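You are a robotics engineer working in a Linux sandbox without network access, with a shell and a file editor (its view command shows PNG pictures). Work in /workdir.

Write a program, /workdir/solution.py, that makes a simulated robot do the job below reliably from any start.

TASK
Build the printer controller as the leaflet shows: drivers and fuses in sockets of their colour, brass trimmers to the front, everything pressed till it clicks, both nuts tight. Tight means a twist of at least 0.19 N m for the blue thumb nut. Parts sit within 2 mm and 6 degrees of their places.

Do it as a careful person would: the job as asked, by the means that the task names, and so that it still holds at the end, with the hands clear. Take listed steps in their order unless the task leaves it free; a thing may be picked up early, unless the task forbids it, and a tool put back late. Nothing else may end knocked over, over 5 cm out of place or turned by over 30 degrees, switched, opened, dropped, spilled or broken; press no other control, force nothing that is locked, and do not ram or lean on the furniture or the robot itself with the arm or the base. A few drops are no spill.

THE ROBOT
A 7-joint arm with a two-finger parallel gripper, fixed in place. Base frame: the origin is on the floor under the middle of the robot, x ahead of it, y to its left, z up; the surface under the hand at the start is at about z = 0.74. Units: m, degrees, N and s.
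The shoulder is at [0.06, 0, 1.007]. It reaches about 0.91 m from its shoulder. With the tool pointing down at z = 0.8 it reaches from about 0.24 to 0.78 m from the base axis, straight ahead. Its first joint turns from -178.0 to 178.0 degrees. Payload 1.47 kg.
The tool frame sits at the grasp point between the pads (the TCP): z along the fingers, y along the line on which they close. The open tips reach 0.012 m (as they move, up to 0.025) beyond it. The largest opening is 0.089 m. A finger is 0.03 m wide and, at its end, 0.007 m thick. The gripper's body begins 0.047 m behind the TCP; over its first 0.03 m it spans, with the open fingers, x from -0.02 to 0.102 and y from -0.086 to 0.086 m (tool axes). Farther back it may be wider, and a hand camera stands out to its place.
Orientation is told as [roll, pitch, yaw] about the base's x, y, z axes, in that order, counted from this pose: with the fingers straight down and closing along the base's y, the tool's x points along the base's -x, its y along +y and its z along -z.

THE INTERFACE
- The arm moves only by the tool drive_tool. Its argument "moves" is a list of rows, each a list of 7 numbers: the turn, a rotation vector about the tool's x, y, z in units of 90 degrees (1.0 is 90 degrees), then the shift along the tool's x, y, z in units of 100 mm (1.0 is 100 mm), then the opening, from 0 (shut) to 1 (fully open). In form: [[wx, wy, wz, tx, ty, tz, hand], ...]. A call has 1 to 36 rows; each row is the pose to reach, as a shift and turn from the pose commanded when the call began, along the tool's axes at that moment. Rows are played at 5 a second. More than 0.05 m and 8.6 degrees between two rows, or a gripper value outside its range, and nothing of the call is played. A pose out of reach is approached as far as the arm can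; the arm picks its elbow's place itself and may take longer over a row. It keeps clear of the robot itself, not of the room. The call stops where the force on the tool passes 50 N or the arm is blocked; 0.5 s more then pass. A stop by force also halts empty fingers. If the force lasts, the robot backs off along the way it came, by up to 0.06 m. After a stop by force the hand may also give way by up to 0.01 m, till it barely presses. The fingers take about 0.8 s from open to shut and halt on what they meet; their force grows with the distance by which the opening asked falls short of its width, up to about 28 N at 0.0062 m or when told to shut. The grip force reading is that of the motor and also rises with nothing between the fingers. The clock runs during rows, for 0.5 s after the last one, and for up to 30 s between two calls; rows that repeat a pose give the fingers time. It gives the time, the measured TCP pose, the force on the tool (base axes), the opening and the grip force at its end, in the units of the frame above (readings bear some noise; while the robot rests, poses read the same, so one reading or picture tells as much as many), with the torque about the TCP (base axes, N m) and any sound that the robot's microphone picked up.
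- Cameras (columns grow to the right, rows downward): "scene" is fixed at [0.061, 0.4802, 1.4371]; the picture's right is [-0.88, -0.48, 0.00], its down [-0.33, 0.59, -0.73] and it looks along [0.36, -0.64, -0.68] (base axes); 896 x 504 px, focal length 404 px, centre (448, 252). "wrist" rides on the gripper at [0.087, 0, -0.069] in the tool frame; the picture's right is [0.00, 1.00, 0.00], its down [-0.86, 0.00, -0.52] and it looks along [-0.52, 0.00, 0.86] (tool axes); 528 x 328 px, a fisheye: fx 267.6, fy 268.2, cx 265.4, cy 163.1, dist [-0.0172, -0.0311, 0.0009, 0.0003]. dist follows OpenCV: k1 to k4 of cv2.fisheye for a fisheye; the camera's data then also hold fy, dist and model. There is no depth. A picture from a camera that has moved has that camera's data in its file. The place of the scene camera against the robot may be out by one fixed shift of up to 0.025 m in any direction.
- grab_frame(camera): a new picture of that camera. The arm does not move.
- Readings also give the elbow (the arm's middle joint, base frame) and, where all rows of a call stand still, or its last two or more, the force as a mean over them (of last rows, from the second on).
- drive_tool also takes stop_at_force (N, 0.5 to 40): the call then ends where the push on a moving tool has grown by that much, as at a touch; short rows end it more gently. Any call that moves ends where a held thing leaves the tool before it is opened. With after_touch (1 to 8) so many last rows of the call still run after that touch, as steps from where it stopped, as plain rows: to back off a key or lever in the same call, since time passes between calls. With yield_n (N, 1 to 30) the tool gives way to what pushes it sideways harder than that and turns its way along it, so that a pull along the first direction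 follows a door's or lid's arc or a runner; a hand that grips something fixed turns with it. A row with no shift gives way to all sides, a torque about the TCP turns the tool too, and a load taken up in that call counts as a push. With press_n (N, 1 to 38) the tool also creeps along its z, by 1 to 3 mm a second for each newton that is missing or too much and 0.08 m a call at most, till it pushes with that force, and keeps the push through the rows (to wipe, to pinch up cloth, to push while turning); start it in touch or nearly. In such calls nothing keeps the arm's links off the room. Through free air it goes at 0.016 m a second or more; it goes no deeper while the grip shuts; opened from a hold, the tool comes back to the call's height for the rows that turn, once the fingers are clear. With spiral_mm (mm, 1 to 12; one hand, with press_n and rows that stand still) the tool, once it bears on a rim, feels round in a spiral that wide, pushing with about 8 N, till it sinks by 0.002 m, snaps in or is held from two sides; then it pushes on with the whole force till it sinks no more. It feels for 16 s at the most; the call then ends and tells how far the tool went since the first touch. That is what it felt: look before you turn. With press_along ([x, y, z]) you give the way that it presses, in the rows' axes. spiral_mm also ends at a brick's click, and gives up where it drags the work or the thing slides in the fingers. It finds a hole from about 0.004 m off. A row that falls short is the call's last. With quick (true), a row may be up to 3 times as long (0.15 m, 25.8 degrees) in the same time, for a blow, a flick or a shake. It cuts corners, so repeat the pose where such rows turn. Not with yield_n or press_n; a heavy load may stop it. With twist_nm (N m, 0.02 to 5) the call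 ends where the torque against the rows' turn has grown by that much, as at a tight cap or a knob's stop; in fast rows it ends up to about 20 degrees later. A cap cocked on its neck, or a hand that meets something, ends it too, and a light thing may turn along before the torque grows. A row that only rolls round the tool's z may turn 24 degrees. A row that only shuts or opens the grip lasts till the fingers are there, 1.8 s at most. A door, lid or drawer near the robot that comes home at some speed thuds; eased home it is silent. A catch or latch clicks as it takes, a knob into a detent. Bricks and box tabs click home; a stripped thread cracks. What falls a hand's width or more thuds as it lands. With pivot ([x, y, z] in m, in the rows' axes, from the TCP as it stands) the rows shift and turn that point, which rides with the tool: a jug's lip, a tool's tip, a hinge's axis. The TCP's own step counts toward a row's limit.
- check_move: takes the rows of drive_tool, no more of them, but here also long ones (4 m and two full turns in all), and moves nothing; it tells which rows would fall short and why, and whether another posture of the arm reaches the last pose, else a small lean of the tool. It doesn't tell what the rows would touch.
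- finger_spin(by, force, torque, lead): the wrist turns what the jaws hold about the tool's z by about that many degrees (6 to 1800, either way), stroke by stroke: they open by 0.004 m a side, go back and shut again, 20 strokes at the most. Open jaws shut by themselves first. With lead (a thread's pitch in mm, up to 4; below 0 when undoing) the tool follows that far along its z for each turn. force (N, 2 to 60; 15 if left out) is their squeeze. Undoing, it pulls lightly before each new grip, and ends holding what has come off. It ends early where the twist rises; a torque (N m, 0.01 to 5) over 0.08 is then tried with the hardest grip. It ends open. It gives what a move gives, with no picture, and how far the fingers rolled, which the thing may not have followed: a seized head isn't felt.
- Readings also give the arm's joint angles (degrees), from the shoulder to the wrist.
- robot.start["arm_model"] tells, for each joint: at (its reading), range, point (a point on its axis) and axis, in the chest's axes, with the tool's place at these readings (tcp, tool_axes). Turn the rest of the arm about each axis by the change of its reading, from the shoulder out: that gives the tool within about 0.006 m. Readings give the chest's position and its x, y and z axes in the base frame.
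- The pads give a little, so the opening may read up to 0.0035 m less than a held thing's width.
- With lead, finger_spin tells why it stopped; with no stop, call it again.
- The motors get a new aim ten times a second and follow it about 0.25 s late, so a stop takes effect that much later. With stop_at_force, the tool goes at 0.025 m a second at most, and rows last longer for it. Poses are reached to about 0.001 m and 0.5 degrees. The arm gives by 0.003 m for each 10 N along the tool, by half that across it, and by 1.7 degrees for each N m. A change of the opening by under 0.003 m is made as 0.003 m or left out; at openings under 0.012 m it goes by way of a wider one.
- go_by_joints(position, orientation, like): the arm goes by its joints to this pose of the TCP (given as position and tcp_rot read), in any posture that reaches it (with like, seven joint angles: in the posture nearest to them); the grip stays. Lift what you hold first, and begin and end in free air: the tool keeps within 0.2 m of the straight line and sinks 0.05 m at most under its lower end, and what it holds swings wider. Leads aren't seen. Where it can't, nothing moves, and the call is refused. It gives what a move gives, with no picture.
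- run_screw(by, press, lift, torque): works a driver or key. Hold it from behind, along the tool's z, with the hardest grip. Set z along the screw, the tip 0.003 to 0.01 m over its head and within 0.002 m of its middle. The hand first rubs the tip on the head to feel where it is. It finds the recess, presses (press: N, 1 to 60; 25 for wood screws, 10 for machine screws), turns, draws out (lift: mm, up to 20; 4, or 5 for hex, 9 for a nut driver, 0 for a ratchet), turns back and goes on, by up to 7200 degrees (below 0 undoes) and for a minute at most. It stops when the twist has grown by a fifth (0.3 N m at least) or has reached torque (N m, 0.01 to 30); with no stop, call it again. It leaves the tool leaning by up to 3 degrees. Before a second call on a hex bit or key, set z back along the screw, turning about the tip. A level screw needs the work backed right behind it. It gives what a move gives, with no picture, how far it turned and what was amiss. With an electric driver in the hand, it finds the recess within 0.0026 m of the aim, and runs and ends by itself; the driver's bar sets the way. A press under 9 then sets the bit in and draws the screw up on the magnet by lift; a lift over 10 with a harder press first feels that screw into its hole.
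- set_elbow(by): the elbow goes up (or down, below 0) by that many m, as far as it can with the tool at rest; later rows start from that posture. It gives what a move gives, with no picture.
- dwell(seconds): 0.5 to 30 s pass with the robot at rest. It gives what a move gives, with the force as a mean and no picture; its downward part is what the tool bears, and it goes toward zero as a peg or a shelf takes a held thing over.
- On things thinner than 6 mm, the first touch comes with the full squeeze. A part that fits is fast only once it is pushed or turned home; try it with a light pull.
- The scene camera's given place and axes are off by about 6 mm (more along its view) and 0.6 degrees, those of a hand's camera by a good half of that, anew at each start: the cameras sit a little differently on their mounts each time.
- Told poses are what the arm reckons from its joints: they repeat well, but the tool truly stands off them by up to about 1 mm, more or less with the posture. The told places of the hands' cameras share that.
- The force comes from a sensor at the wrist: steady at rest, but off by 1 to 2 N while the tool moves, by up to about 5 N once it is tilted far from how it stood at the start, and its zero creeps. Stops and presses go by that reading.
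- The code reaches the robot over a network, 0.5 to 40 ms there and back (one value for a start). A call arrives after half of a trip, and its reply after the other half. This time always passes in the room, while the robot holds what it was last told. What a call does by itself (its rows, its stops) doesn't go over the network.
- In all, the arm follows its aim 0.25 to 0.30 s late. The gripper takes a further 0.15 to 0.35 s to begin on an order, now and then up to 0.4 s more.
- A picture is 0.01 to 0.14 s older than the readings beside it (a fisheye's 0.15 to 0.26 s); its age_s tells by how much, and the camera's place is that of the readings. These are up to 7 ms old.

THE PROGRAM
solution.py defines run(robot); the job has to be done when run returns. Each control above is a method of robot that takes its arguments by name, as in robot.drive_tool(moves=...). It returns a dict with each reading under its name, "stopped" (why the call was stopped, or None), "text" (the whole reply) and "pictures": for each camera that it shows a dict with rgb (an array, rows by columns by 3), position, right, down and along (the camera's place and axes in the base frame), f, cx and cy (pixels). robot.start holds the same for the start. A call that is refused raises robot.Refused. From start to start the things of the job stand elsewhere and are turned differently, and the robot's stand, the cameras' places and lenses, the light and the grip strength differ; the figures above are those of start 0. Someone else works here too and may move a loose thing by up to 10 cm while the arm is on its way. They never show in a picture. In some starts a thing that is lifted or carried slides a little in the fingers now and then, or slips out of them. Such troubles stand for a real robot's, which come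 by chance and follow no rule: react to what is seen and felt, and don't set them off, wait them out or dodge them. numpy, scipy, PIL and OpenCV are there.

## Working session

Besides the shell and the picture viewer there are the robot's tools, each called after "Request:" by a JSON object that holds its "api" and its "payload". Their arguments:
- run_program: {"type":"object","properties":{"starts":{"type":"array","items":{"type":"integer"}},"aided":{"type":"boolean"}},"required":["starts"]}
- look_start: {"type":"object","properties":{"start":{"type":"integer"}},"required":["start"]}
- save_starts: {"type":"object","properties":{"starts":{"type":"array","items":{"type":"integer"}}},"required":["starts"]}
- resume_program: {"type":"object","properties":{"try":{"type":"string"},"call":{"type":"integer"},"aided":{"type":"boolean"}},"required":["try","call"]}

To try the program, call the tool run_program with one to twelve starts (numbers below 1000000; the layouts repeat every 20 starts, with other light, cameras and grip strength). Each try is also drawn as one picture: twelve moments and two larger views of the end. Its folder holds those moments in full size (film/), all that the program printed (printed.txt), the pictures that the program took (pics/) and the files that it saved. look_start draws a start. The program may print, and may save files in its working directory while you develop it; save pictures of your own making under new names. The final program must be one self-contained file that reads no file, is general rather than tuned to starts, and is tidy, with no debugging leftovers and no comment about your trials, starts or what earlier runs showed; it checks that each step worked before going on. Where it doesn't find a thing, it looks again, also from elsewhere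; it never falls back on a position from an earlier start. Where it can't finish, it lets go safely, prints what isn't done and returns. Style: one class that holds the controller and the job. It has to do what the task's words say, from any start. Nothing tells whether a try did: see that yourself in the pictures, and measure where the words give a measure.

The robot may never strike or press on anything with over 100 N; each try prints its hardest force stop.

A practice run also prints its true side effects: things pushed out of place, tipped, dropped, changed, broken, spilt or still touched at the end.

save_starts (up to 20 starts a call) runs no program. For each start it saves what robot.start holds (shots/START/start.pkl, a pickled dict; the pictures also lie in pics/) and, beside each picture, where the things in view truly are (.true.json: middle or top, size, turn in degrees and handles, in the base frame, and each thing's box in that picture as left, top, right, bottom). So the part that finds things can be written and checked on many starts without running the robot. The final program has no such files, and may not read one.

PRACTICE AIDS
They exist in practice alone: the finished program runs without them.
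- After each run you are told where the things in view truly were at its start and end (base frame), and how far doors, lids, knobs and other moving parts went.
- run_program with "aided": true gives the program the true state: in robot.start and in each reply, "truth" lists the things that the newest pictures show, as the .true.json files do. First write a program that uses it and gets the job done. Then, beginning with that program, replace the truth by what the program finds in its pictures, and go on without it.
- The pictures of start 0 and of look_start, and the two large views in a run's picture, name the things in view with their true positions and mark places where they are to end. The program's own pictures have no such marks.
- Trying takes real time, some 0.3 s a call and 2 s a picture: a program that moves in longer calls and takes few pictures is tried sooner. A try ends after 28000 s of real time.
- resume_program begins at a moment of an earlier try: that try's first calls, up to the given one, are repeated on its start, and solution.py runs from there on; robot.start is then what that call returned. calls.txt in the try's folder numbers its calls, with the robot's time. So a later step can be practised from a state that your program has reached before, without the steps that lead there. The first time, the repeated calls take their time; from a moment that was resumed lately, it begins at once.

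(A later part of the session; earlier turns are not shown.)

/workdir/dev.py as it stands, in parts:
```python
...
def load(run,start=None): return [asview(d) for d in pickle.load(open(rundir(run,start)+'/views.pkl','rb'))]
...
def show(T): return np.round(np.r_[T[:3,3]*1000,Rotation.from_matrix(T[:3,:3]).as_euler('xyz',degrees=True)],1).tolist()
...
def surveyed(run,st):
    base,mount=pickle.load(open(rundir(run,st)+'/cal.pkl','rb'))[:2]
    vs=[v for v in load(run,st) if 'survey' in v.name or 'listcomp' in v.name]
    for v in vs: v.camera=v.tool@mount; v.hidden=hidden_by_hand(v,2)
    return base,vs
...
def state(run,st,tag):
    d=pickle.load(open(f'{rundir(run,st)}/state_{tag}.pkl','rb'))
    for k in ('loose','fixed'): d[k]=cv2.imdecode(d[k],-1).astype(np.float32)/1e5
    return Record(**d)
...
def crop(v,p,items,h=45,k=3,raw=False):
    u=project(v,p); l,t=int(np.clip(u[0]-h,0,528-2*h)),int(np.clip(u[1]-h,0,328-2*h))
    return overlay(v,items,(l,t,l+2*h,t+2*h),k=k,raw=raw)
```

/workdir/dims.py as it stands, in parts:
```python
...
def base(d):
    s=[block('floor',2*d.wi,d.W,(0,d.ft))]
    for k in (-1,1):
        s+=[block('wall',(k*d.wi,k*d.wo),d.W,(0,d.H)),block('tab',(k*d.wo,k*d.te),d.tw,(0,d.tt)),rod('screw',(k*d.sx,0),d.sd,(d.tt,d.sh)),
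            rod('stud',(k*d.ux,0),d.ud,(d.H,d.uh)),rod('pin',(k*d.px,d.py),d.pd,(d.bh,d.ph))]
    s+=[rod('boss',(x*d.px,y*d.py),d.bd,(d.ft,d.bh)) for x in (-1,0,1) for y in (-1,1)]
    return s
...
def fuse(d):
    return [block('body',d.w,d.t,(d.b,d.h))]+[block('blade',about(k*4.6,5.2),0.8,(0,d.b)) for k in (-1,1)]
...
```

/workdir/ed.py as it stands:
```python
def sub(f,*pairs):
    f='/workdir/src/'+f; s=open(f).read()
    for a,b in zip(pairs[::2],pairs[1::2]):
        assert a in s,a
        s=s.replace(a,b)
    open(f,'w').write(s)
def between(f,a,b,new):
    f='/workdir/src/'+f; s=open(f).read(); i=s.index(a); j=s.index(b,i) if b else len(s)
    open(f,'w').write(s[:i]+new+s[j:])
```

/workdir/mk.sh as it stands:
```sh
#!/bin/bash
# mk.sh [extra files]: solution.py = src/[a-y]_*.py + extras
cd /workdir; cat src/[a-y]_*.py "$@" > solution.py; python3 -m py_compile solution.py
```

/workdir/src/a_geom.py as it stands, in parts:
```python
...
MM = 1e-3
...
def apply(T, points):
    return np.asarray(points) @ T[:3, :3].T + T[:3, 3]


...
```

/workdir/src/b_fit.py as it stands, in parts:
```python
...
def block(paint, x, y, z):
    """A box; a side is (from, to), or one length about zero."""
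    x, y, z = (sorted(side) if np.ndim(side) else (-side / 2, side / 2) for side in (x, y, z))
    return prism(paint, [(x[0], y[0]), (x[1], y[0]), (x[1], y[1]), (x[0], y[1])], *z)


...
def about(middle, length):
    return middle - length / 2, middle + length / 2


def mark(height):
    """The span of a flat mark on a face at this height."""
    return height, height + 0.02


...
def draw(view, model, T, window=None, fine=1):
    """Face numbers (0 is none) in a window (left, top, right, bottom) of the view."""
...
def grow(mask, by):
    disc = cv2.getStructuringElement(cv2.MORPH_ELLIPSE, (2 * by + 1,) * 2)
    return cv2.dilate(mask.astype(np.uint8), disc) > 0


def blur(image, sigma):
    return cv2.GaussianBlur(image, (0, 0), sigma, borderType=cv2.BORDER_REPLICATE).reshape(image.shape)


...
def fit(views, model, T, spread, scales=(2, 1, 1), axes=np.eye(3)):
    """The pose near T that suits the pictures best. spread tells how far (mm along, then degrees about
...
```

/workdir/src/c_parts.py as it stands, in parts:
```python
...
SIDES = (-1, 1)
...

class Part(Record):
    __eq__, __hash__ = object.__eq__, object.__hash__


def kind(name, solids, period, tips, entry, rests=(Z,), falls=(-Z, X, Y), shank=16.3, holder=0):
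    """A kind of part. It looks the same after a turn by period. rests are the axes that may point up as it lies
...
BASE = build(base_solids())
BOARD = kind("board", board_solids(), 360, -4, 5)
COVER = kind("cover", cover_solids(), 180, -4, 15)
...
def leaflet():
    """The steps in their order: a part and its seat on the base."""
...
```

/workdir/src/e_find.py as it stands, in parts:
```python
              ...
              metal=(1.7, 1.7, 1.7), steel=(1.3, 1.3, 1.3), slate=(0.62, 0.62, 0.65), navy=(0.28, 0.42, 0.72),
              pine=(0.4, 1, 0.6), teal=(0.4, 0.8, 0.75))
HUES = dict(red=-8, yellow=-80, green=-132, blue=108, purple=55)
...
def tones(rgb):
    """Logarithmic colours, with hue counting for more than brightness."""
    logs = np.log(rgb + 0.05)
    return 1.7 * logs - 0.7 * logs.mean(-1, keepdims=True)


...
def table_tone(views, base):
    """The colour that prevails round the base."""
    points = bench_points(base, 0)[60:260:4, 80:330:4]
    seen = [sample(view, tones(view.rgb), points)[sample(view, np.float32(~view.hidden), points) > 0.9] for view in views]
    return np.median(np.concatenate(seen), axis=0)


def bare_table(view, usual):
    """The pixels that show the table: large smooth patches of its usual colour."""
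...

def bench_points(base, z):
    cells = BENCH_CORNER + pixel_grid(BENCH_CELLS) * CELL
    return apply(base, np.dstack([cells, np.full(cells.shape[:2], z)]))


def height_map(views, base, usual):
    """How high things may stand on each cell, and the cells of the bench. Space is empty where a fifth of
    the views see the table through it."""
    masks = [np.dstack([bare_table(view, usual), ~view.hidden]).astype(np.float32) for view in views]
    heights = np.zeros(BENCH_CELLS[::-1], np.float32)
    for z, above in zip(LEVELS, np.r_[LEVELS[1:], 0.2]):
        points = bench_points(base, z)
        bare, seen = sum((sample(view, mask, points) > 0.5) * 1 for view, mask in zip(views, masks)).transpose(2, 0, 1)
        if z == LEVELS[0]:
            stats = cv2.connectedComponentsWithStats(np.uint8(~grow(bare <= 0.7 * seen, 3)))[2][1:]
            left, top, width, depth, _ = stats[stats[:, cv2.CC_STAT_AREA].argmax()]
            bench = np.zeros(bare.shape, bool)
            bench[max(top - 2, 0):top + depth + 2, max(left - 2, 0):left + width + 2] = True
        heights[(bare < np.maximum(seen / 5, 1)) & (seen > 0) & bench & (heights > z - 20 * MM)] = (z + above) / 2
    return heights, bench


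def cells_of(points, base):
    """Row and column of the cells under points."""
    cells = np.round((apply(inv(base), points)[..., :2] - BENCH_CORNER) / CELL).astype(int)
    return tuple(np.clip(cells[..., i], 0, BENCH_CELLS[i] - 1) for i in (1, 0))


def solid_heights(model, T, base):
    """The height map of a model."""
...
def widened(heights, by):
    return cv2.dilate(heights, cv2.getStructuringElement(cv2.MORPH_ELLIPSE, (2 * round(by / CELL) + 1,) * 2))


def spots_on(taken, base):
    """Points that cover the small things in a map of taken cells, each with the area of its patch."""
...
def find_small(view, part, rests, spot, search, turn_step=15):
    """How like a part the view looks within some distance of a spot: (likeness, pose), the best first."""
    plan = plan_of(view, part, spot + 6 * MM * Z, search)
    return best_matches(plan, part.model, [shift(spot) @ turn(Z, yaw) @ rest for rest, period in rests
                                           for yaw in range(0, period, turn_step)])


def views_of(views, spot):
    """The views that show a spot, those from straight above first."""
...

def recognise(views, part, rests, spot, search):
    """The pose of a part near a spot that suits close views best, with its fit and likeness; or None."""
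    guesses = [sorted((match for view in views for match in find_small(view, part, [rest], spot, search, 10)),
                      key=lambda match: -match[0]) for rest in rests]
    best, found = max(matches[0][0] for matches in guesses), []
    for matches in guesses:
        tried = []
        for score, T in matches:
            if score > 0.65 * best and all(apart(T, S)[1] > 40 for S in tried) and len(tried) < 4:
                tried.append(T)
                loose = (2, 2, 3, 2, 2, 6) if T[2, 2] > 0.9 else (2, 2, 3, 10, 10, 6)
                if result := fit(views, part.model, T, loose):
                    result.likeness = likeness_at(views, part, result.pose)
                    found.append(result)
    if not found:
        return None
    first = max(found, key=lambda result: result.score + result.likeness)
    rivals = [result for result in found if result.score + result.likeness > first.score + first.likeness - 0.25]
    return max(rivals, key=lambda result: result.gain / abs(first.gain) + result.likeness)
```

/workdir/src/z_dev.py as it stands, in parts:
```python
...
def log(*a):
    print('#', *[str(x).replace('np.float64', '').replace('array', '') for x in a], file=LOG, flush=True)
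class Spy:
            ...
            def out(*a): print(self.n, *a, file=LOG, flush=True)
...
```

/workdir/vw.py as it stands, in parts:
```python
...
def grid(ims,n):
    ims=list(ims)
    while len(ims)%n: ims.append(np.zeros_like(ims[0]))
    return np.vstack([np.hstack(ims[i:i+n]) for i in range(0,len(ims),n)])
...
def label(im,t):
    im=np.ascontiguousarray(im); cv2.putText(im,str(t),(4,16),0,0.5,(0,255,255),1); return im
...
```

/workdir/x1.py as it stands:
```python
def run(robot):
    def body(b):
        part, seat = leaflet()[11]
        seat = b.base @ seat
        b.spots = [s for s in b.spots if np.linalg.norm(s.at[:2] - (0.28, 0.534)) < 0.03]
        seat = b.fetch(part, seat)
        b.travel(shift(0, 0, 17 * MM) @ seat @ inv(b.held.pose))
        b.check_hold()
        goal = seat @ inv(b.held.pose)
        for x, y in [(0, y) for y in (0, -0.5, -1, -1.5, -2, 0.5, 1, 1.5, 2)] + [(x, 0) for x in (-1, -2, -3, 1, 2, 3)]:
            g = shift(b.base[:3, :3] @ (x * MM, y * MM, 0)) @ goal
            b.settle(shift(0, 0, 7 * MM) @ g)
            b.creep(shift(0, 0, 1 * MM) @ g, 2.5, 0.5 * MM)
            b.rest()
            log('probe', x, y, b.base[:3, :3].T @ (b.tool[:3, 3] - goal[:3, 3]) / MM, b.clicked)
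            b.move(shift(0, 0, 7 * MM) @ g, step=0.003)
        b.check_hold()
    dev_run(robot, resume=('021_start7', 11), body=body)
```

View /workdir/v/a.png

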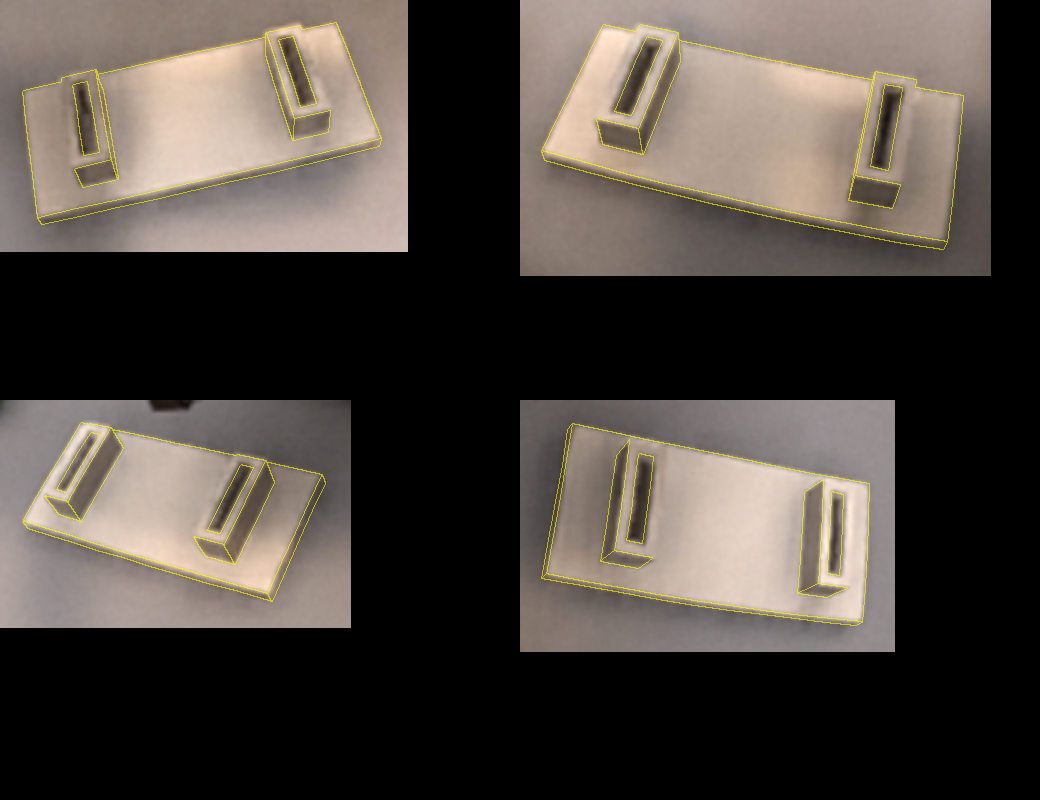

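```bash
cd /workdir && python3 - <<'EOF'
s=open('x1.py').read()
s=s.replace("[(0, y) for y in (0, -0.5, -1, -1.5, -2, 0.5, 1, 1.5, 2)] + [(x, 0) for x in (-1, -2, -3, 1, 2, 3)]","[(0, y) for y in np.arange(0.6, 3.7, 0.2)] + [(x, 2.1) for x in (-0.5, -1, -1.5, -2, -2.5, 0.5, 1, 1.5, 2, 2.5)]")
s=s.replace("log('probe', x, y,","log('probe', x, round(y, 1),").replace(", b.clicked)",")")
open('x1.py','w').write(s)
EOF
./mk.sh src/z_dev.py x1.py
```

```text
(no output)
```

Request:
{"api": "resume_program", "payload": {"try": "021_start7", "call": 168}}

```text
start 7: the program ran to its end; ended at 408 s after 181 calls; force stops 0; side effects: ctl fuse red is still touched; picture: runs/023_start7/film.png
truly, at the start (base frame, m): controller cover middle [0.479, 0.505, 0.756], turned -42.0 degrees; controller board middle [0.204, 0.373, 0.757], turned -41.0 degrees; red stepper driver middle [0.453, 0.172, 0.746], turned -80.0 degrees; green stepper driver middle [0.308, 0.292, 0.746], turned -29.0 degrees; purple stepper driver middle [0.414, 0.149, 0.746], turned -42.0 degrees; white stepper driver middle [0.365, 0.207, 0.746], turned -165.0 degrees; blue stepper driver middle [0.53, 0.197, 0.746], turned -74.0 degrees; small heat sink middle [0.422, 0.2, 0.746], turned 147.0 degrees; small heat sink middle [0.529, 0.256, 0.746], turned -10.0 degrees; small heat sink middle [0.271, 0.399, 0.746], turned -129.0 degrees; small heat sink middle [0.407, 0.317, 0.746], turned 7.0 degrees; small heat sink middle [0.542, 0.12, 0.746], turned 46.0 degrees; radio module middle [0.551, 0.35, 0.747], turned -128.0 degrees; red fuse middle [0.279, 0.534, 0.755], turned -45.0 degrees; yellow fuse middle [0.238, 0.528, 0.745], turned 123.0 degrees; green terminal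 block middle [0.315, 0.594, 0.745], turned 30.0 degrees
truly, at the end (base frame, m): controller cover middle [0.479, 0.505, 0.756], turned -42.0 degrees; controller board middle [0.423, 0.387, 0.756], turned -45.0 degrees; red stepper driver middle [0.453, 0.172, 0.746], turned -80.0 degrees; green stepper driver middle [0.308, 0.292, 0.746], turned -29.0 degrees; purple stepper driver middle [0.414, 0.149, 0.746], turned -42.0 degrees; white stepper driver middle [0.365, 0.207, 0.746], turned -165.0 degrees; blue stepper driver middle [0.53, 0.197, 0.746], turned -74.0 degrees; small heat sink middle [0.422, 0.2, 0.746], turned 147.0 degrees; small heat sink middle [0.529, 0.256, 0.746], turned -10.0 degrees; small heat sink middle [0.271, 0.399, 0.746], turned -129.0 degrees; small heat sink middle [0.407, 0.317, 0.746], turned 7.0 degrees; small heat sink middle [0.542, 0.12, 0.746], turned 46.0 degrees; radio module middle [0.551, 0.35, 0.747], turned -128.0 degrees; red fuse middle [0.387, 0.401, 0.773], turned -45.0 degrees; yellow fuse middle [0.238, 0.528, 0.745], turned 123.0 degrees; green terminal block middle [0.315, 0.594, 0.745], turned 30.0 degrees
solution.py:1195: UserWarning: Gimbal lock detected. Setting third angle to zero since it is not possible to uniquely determine all angles.
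  for guess in self.guesses(part, count, least):
```

```bash
cd /workdir && grep "^#" runs/023_start7/log.txt | cut -c1-150
```

```text
# ranked red fuse 0.76 [287.9, 521.7]
# inspect red fuse ([280.6, 533.7, 744.6, -1.5, 1.5, 136.3], (0.67), 0.88, True)
# grip red fuse [0.0, 0.0, 35.3, -180.0, 0.0, -90.0] cost 1555 w 18.8 gap 23.8  direct
# hover ([279.9, 533.9, 744.6, -0.0, 0.0, 135.5], (0.68), 'off', ([-0.7,  0.3]))
# in hand 0.87 [-1.2 -0.1 -0.2] [-0.  -2.7 -0. ] gap 0.0
# probe 0 0.6 [-0.5  0.4  5.6]
# probe 0 0.8 [-0.8  0.9  5.4]
# probe 0 1.0 [0.1 1.1 5.7]
# probe 0 1.2 [0.1 1.1 4.7]
# probe 0 1.4 [-0.5  1.8  5.9]
# probe 0 1.6 [0.2 1.6 5.2]
# probe 0 1.8 [0.  1.7 4.9]
# probe 0 2.0 [-0.1  2.1  4.6]
# probe 0 2.2 [0.  2.5 4.5]
# probe 0 2.4 [-0.2  2.8  4.1]
# probe 0 2.6 [-0.1  2.4  4.4]
# probe 0 2.8 [-0.4  3.7  5.3]
# probe 0 3.0 [-0.1  3.4  4. ]
# probe 0 3.2 [-0.5  3.4  4.2]
# probe 0 3.4 [0.2 3.4 4.4]
# probe 0 3.6 [0.2 3.7 4.1]
# probe -0.5 2.1 [-0.8  2.5  4.5]
# probe -1 2.1 [-1.5  2.1  4.2]
# probe -1.5 2.1 [-1.7  2.1  4.3]
# probe -2 2.1 [-1.7  2.1  4. ]
# probe -2.5 2.1 [-2.4  2.5  4.3]
# probe 0.5 2.1 [0.4 2.3 4.7]
# probe 1 2.1 [0.9 2.6 4.1]
# probe 1.5 2.1 [1.2 1.8 4.4]
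# probe 2 2.1 [2.5 2.1 4.2]
# probe 2.5 2.1 [1.7 1.7 4.6]
# in hand 0.38 [-1.  -0.3  0.2] [ 0.   0.3 -0. ] gap 0.0
```

```bash
cd /workdir && grep -v "settle\|check" runs/023_start7/log.txt | sed -n 24,40p | cut -c1-200; cat > t.py <<'EOF'
from dev import *
st=state('021',7,11); seat=st.base@leaflet()[11][1]
ims=[]
for run in ('022','023'):
  for v in load(run,7):
    if 'hold' in v.name:
        ims.append(label(crop(v,apply(seat,(0,0,0.01)),[],h=60,k=4,raw=True),f'{run} {v.number} {v.name[:14]}'))
cv2.imwrite('v/a.png',grid(ims,2))
EOF
python3 t.py
```

```text
214 body<dev_run 1 385.1 402.2 797.0 [0.1, -0.3, -135.3] F [0.0, -0.5, -0.1] g 18.9 q7 6
219 creep<body 13 2.5 385.1 402.0 795.5 [-0.2, 0.1, -135.3] F [-0.1, -0.4, 0.4] g 18.9 q7 6 stopped in row 10: TOUCH
# probe 0 1.2 [0.1 1.1 4.7]
221 body<dev_run 1 385.1 402.1 797.8 [0.5, 0.0, -134.8] F [0.1, -0.2, -0.3] g 18.9 q7 6
226 creep<body 12 2.5 385.2 402.9 796.8 [-0.2, 0.1, -135.3] F [0.0, -0.1, -0.2] g 18.9 q7 6 stopped in row 5: TOUCH
# probe 0 1.4 [-0.5  1.8  5.9]
228 body<dev_run 1 384.8 402.1 797.9 [0.1, -0.3, -134.8] F [0.0, -0.1, -0.2] g 18.9 q7 6
233 creep<body 12 2.5 385.6 402.3 796.0 [-0.2, 0.0, -135.2] F [-0.7, -0.8, 0.2] g 18.9 q7 6 stopped in row 5: TOUCH
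# probe 0 1.6 [0.2 1.6 5.2]
235 body<dev_run 1 385.7 402.4 798.2 [0.2, 0.4, -135.2] F [0.0, -0.3, -0.3] g 18.9 q7 6
236 creep<body 13 2.5 385.5 402.5 795.8 [0.2, 0.3, -135.2] F [-0.4, -0.7, 0.1] g 18.9 q7 6 stopped in row 8: TOUCH
# probe 0 1.8 [0.  1.7 4.9]
238 body<dev_run 1 385.3 402.3 798.1 [-0.2, 0.0, -135.2] F [-0.1, -0.2, -0.3] g 18.9 q7 6
243 creep<body 12 2.5 385.7 402.9 795.4 [0.2, 0.3, -135.2] F [-0.6, -0.4, 0.1] g 18.9 q7 6 stopped in row 10: TOUCH
# probe 0 2.0 [-0.1  2.1  4.6]
245 body<dev_run 1 385.9 403.0 797.7 [-0.2, -0.1, -135.2] F [-0.6, -0.2, -0.4] g 18.9 q7 6
246 creep<body 13 2.5 386.1 403.1 795.2 [-0.2, 0.0, -135.2] F [-0.2, -0.3, 0.6] g 18.9 q7 6 stopped in row 10: TOUCH
```

View /workdir/v/a.png

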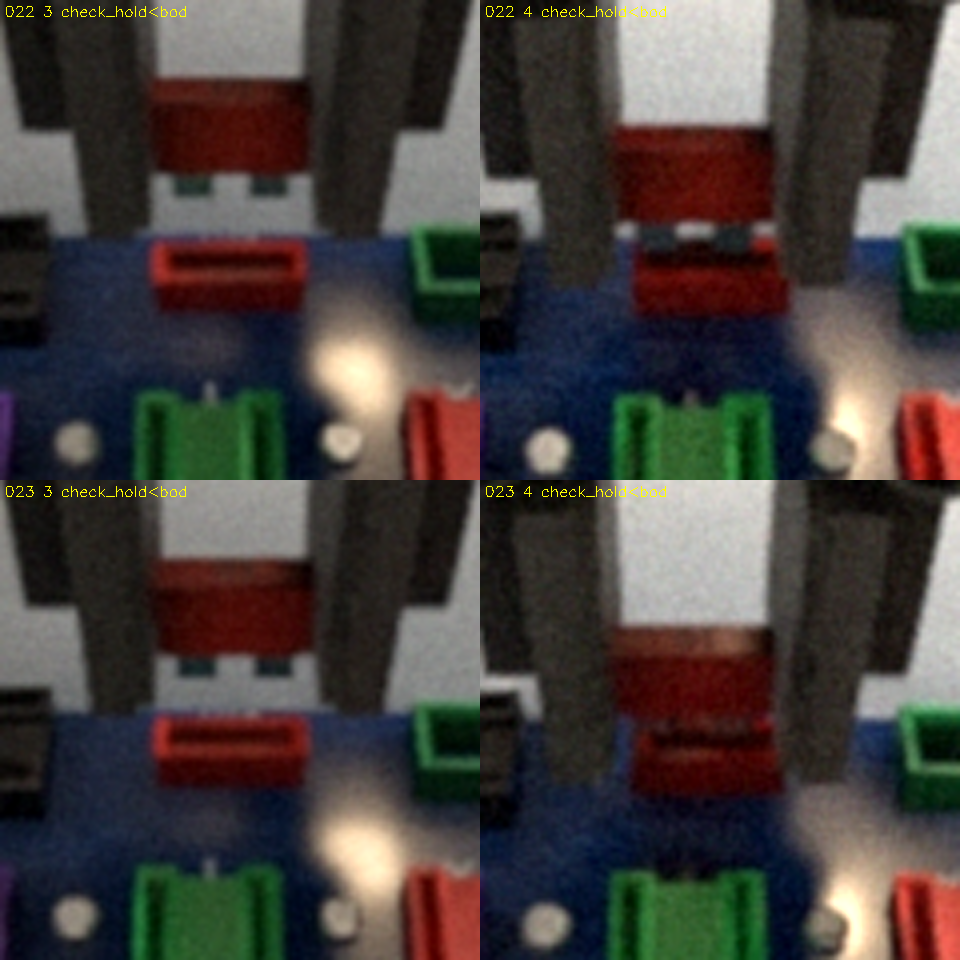

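```bash
cd /workdir && cat > t.py <<'EOF'
from ed import *
sub('c_parts.py','''class Part(Record):''','''def holder_solids():
    solids = [block("ivory", 31.2, 71.8, (0, 4))]
    for s in SIDES:
        solids += [block("ivory", 22, about(s * 22, 7.5), (4, 12)), block("dark ivory", 17, about(s * 22, 3), mark(12))]
    return solids


class Part(Record):''',
'''BOARD = kind(''','''HOLDER = kind("fuse holder", holder_solids(), 180, 0, 0)
BOARD = kind(''')
sub('e_find.py','''teal=(0.4, 0.8, 0.75))''','''teal=(0.4, 0.8, 0.75), ivory=(1.6, 1.55, 1.42))''',
'''def bench_points(''','''def bare_holder(view, usual, T):
    """The pixels that show the fuse holder at T, and no fuse."""
    pale = np.ptp(blur(tones(view.rgb), 0.9) - usual, axis=2) < 0.5
    return grow(draw(view, HOLDER.model, T) > 0, 3) & pale & ~view.hidden


def bench_points(''',
'''def height_map(views, base, usual):''','''def height_map(views, base, bare_pixels):''',
'''    masks = [np.dstack([bare_table(view, usual), ~view.hidden]).astype(np.float32) for view in views]''',
'''    masks = [np.dstack([bare, ~view.hidden]).astype(np.float32) for view, bare in zip(views, bare_pixels)]''',
'''def recognise(''','''def find_holder(views, spots):
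    """The pose of the fuse holder at one of these spots, or None."""
    matches = [find_small(view, HOLDER, HOLDER.rests, spot.at, 16 * MM)[0]
               for spot in spots for view in views_of(views, spot.at)[:1]]
    results = [fit(views_of(views, T[:3, 3])[:3], HOLDER.model, T, (3, 3, 0.05, 0.05, 0.05, 8), (2, 2, 1))
               for _, T in sorted(matches, key=lambda match: -match[0])[:8]]
    best = max(filter(None, results), key=lambda result: result.score, default=None)
    return best.pose if best and best.score > 0.3 else None


def recognise(''')
EOF
python3 t.py; cat > t.py <<'EOF'
from dev import *
ims=[]
for run,st in [('021',4),('021',6),('021',7),('021',11),('011',3),('011',13),('011',17),('010',0)]:
    if run=='021':
        base=state(run,st,0).base; vs=[v for v in load(run,st) if 'survey' in v.name][:15]
    else: base,vs=surveyed(run,st)
    t=time.time()
    usual=table_tone(vs,base); bare=[bare_table(v,usual) for v in vs]
    loose,bench=height_map(vs,base,bare); t1=time.time()
    fixed=solid_heights(BASE,base,base); loose[widened(fixed,4*MM)>0]=0
    spots=spots_on(loose>0,base)
    matches = sorted([find_small(view, HOLDER, HOLDER.rests, spot.at, 16 * MM)[0] for spot in spots for view in views_of(vs, spot.at)[:1]],key=lambda m:-m[0])[:8]
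    print(st,len(spots),[(round(l,2),round(float((r:=fit(views_of(vs, T[:3, 3])[:3], HOLDER.model, T, (3, 3, 0.05, 0.05, 0.05, 8), (2, 2, 1))) and r.score or 0),2),int(T[0,3]*1000),int(T[1,3]*1000)) for l,T in matches])
    t2=time.time(); H=find_holder(vs,spots); print(show(H), round(t1-t,1), round(time.time()-t2,1))
    l2,_=height_map(vs,base,[b|bare_holder(v,usual,H) for b,v in zip(bare,vs)])
    r,c=cells_of(H[:3,3],base)
    f=lambda m: cv2.resize(cv2.applyColorMap(np.uint8(np.clip(m[r-30:r+30,c-25:c+25]/0.04*255,0,255)),cv2.COLORMAP_JET),None,fx=4,fy=4,interpolation=0)
    ims.append(label(np.hstack([f(loose),f(l2)]),str(st)))
cv2.imwrite('v/a.png',grid(ims,4))
EOF
python3 t.py
```

```text
4 69 [(0.59, 0.61, 192, 588), (0.59, 0.61, 192, 588), (0.59, 0.61, 192, 588), (0.54, 0.23, 657, 525), (0.52, 0.61, 192, 588), (0.51, 0.02, 491, 556), (0.51, 0.61, 192, 588), (0.5, 0.02, 491, 556)]
[193.0, 589.0, 740.0, 0.0, 0.0, 134.8] 3.2 7.9
6 56 [(0.54, 0.18, 530, 594), (0.51, 0.12, 505, 626), (0.51, 0.12, 515, 610), (0.5, 0.12, 506, 624), (0.48, 0.03, 509, 528), (0.48, 0.04, 518, 518), (0.47, 0.28, 435, 440), (0.47, 0.12, 603, 493)]Traceback (most recent call last):
  File "/workdir/t.py", line 14, in <module>
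    t2=time.time(); H=find_holder(vs,spots); print(show(H), round(t1-t,1), round(time.time()-t2,1))
                                                   ~~~~^^^
  File "/workdir/dev.py", line 34, in show
    def show(T): return np.round(np.r_[T[:3,3]*1000,Rotation.from_matrix(T[:3,:3]).as_euler('xyz',degrees=True)],1).tolist()
                                       ~^^^^^^
TypeError: 'NoneType' object is not subscriptable
```

View /workdir/v/a.png

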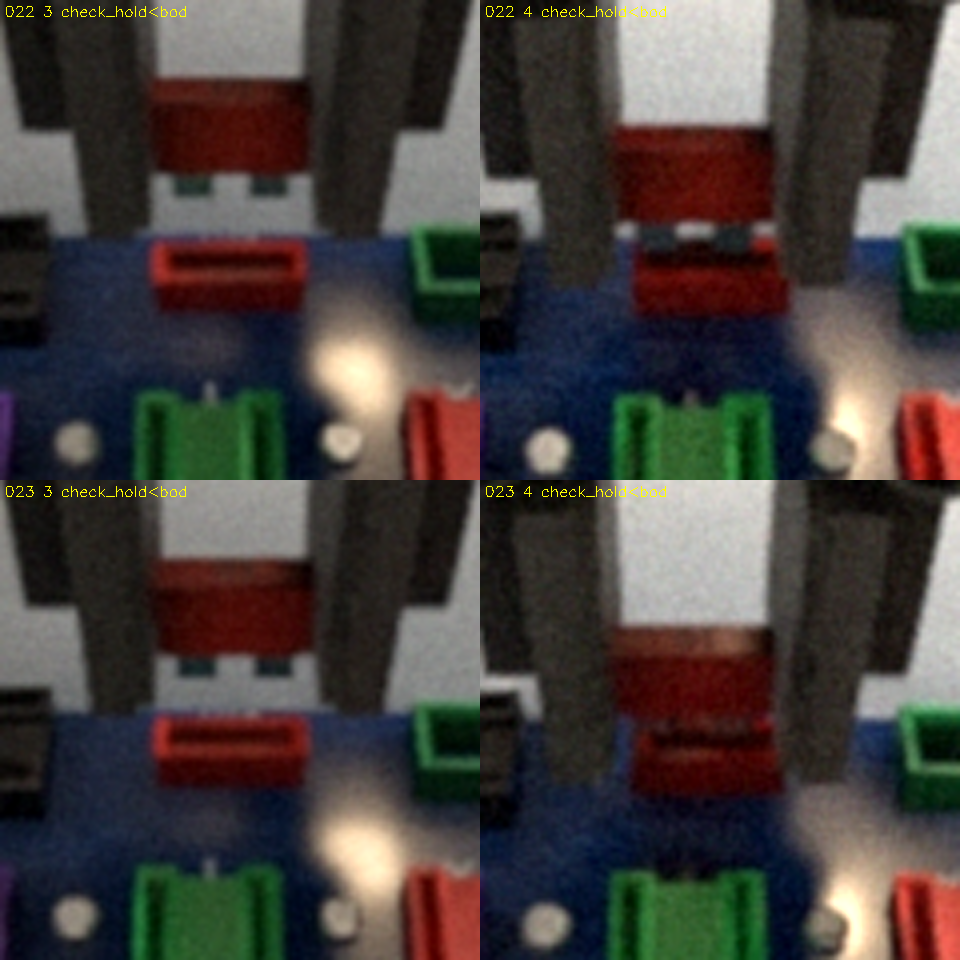

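```bash
cd /workdir && cat > t2.py <<'EOF'
from ed import *
between('e_find.py','def bare_holder(','def bench_points(','''def colourless(view, usual):
    """The view with everything of a strong colour left out."""
    coloured = np.ptp(blur(tones(view.rgb), 0.9) - usual, axis=2) > 0.5
    return Record(**{**vars(view), "hidden": view.hidden | coloured})


''')
between('e_find.py','def find_holder(','def recognise(','''def find_holder(views, spots, usual):
    """The pose of the fuse holder at one of these spots, or None."""
    for view in views:
        view.pale = colourless(view, usual)
    matches = [find_small(view.pale, HOLDER, HOLDER.rests, spot.at, 16 * MM)[0]
               for spot in spots if spot.area > 0.002 for view in views_of(views, spot.at)[:1]]
    results = [fit([view.pale for view in views_of(views, T[:3, 3])[:3]], HOLDER.model, T, (3, 3, 0.05, 0.05, 0.05, 8))
               for _, T in sorted(matches, key=lambda match: -match[0])[:8]]
    best = max(filter(None, results), key=lambda result: result.score, default=None)
    return best.pose if best and best.score > 0.4 else None


''')
EOF
python3 t2.py; cat > t.py <<'EOF'
from dev import *
ims=[]
for run,st in [('021',4),('021',6),('021',7),('021',11),('011',3),('011',13),('011',17),('010',0)]:
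    if run=='021':
        base=state(run,st,0).base; vs=[v for v in load(run,st) if 'survey' in v.name][:15]
    else: base,vs=surveyed(run,st)
    t=time.time()
    usual=table_tone(vs,base); bare=[bare_table(v,usual) for v in vs]
    loose,bench=height_map(vs,base,bare); t1=time.time()
    fixed=solid_heights(BASE,base,base); loose[widened(fixed,4*MM)>0]=0
    spots=spots_on(loose>0,base)
    t2=time.time(); H=find_holder(vs,spots,usual); print(H is not None and show(H), round(t1-t,1), round(time.time()-t2,1))
    matches = sorted([find_small(view.pale, HOLDER, HOLDER.rests, spot.at, 16 * MM)[0] for spot in spots if spot.area>0.002 for view in views_of(vs, spot.at)[:1]],key=lambda m:-m[0])[:8]
    print(st,len(spots),[(round(l,2),round(float((r:=fit([v.pale for v in views_of(vs, T[:3, 3])[:3]], HOLDER.model, T, (3, 3, 0.05, 0.05, 0.05, 8))) and r.score or 0),2),int(T[0,3]*1000),int(T[1,3]*1000)) for l,T in matches])
    if H is None: continue
    l2,_=height_map(vs,base,[b|grow(draw(v,HOLDER.model,H)>0,3)&~v.pale.hidden for b,v in zip(bare,vs)])
    r,c=cells_of(H[:3,3],base)
    f=lambda m: cv2.resize(cv2.applyColorMap(np.uint8(np.clip(m[r-30:r+30,c-25:c+25]/0.04*255,0,255)),cv2.COLORMAP_JET),None,fx=4,fy=4,interpolation=0)
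    ims.append(label(np.hstack([f(loose),f(l2)]),str(st)))
cv2.imwrite('v/a.png',grid(ims,4))
EOF
python3 t.py
```

```text
[193.2, 589.1, 739.9, -0.0, 0.0, 134.9] 2.5 5.2
4 69 [(0.78, 0.74, 192, 588), (0.77, 0.74, 192, 588), (0.77, 0.74, 192, 588), (0.74, 0.74, 192, 588), (0.71, 0.75, 193, 589), (0.54, 0.22, 657, 525), (0.51, 0.02, 491, 556), (0.5, 0.03, 491, 556)]
[228.3, 553.4, 739.9, -0.0, 0.0, 134.9] 3.6 4.9
6 56 [(0.71, 0.72, 228, 553), (0.71, 0.72, 228, 552), (0.71, 0.72, 230, 552), (0.54, 0.18, 530, 594), (0.51, 0.12, 505, 626), (0.51, 0.12, 515, 610), (0.51, 0.12, 506, 624), (0.48, 0.03, 509, 528)]
[263.9, 518.6, 739.9, -0.0, 0.0, 135.3] 3.2 3.9
7 47 [(0.84, 0.75, 264, 518), (0.77, 0.75, 264, 518), (0.76, 0.75, 264, 519), (0.51, 0.17, 728, 363), (0.5, 0.17, 727, 363), (0.5, 0.17, 726, 363), (0.5, 0.17, 727, 363), (0.49, 0.16, 731, 359)]
[451.8, 179.5, 740.0, -0.0, -0.0, 90.0] 2.1 5.4
11 60 [(0.72, 0.76, 452, 179), (0.7, 0.76, 450, 179), (0.7, 0.75, 452, 180), (0.7, 0.76, 452, 179), (0.5, 0.13, 462, -463), (0.45, 0.18, 785, -314), (0.45, 0.18, 784, -313), (0.44, 0.19, 607, -352)]
[228.1, 553.1, 740.0, -0.0, -0.0, 134.9] 2.3 5.9
3 84 [(0.68, 0.82, 228, 553), (0.65, 0.82, 228, 553), (0.65, 0.82, 228, 553), (0.63, 0.82, 228, 553), (0.63, 0.82, 228, 553), (0.62, 0.82, 228, 554), (0.54, 0.21, 668, 439), (0.53, 0.07, 697, 487)]
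[402.9, 180.0, 740.0, 0.0, -0.0, 90.2] 2.6 3.3
13 48 [(0.82, 0.8, 402, 180), (0.8, 0.8, 403, 181), (0.79, 0.8, 402, 180), (0.64, 0.19, 656, -237), (0.64, 0.19, 656, -236), (0.58, 0.16, 657, -138), (0.57, 0.16, 658, -150), (0.56, 0.16, 656, -246)]
[228.2, 554.0, 740.0, 0.0, 0.0, 135.2] 2.4 4.3
17 67 [(0.77, 0.75, 228, 554), (0.77, 0.78, 227, 554), (0.76, 0.78, 228, 554), (0.75, 0.78, 228, 553), (0.75, 0.78, 227, 554), (0.56, 0.38, 240, 566), (0.55, 0.18, 501, 648), (0.54, 0.16, 578, 537)]
[402.7, 180.0, 739.9, -0.0, -0.0, 90.2] 2.6 5.2
0 64 [(0.73, 0.76, 402, 180), (0.71, 0.76, 403, 180), (0.7, 0.76, 402, 181), (0.6, 0.18, 653, -292), (0.59, 0.18, 653, -293), (0.59, 0.18, 652, -292), (0.58, 0.18, 652, -293), (0.56, 0.16, 648, -208)]
```

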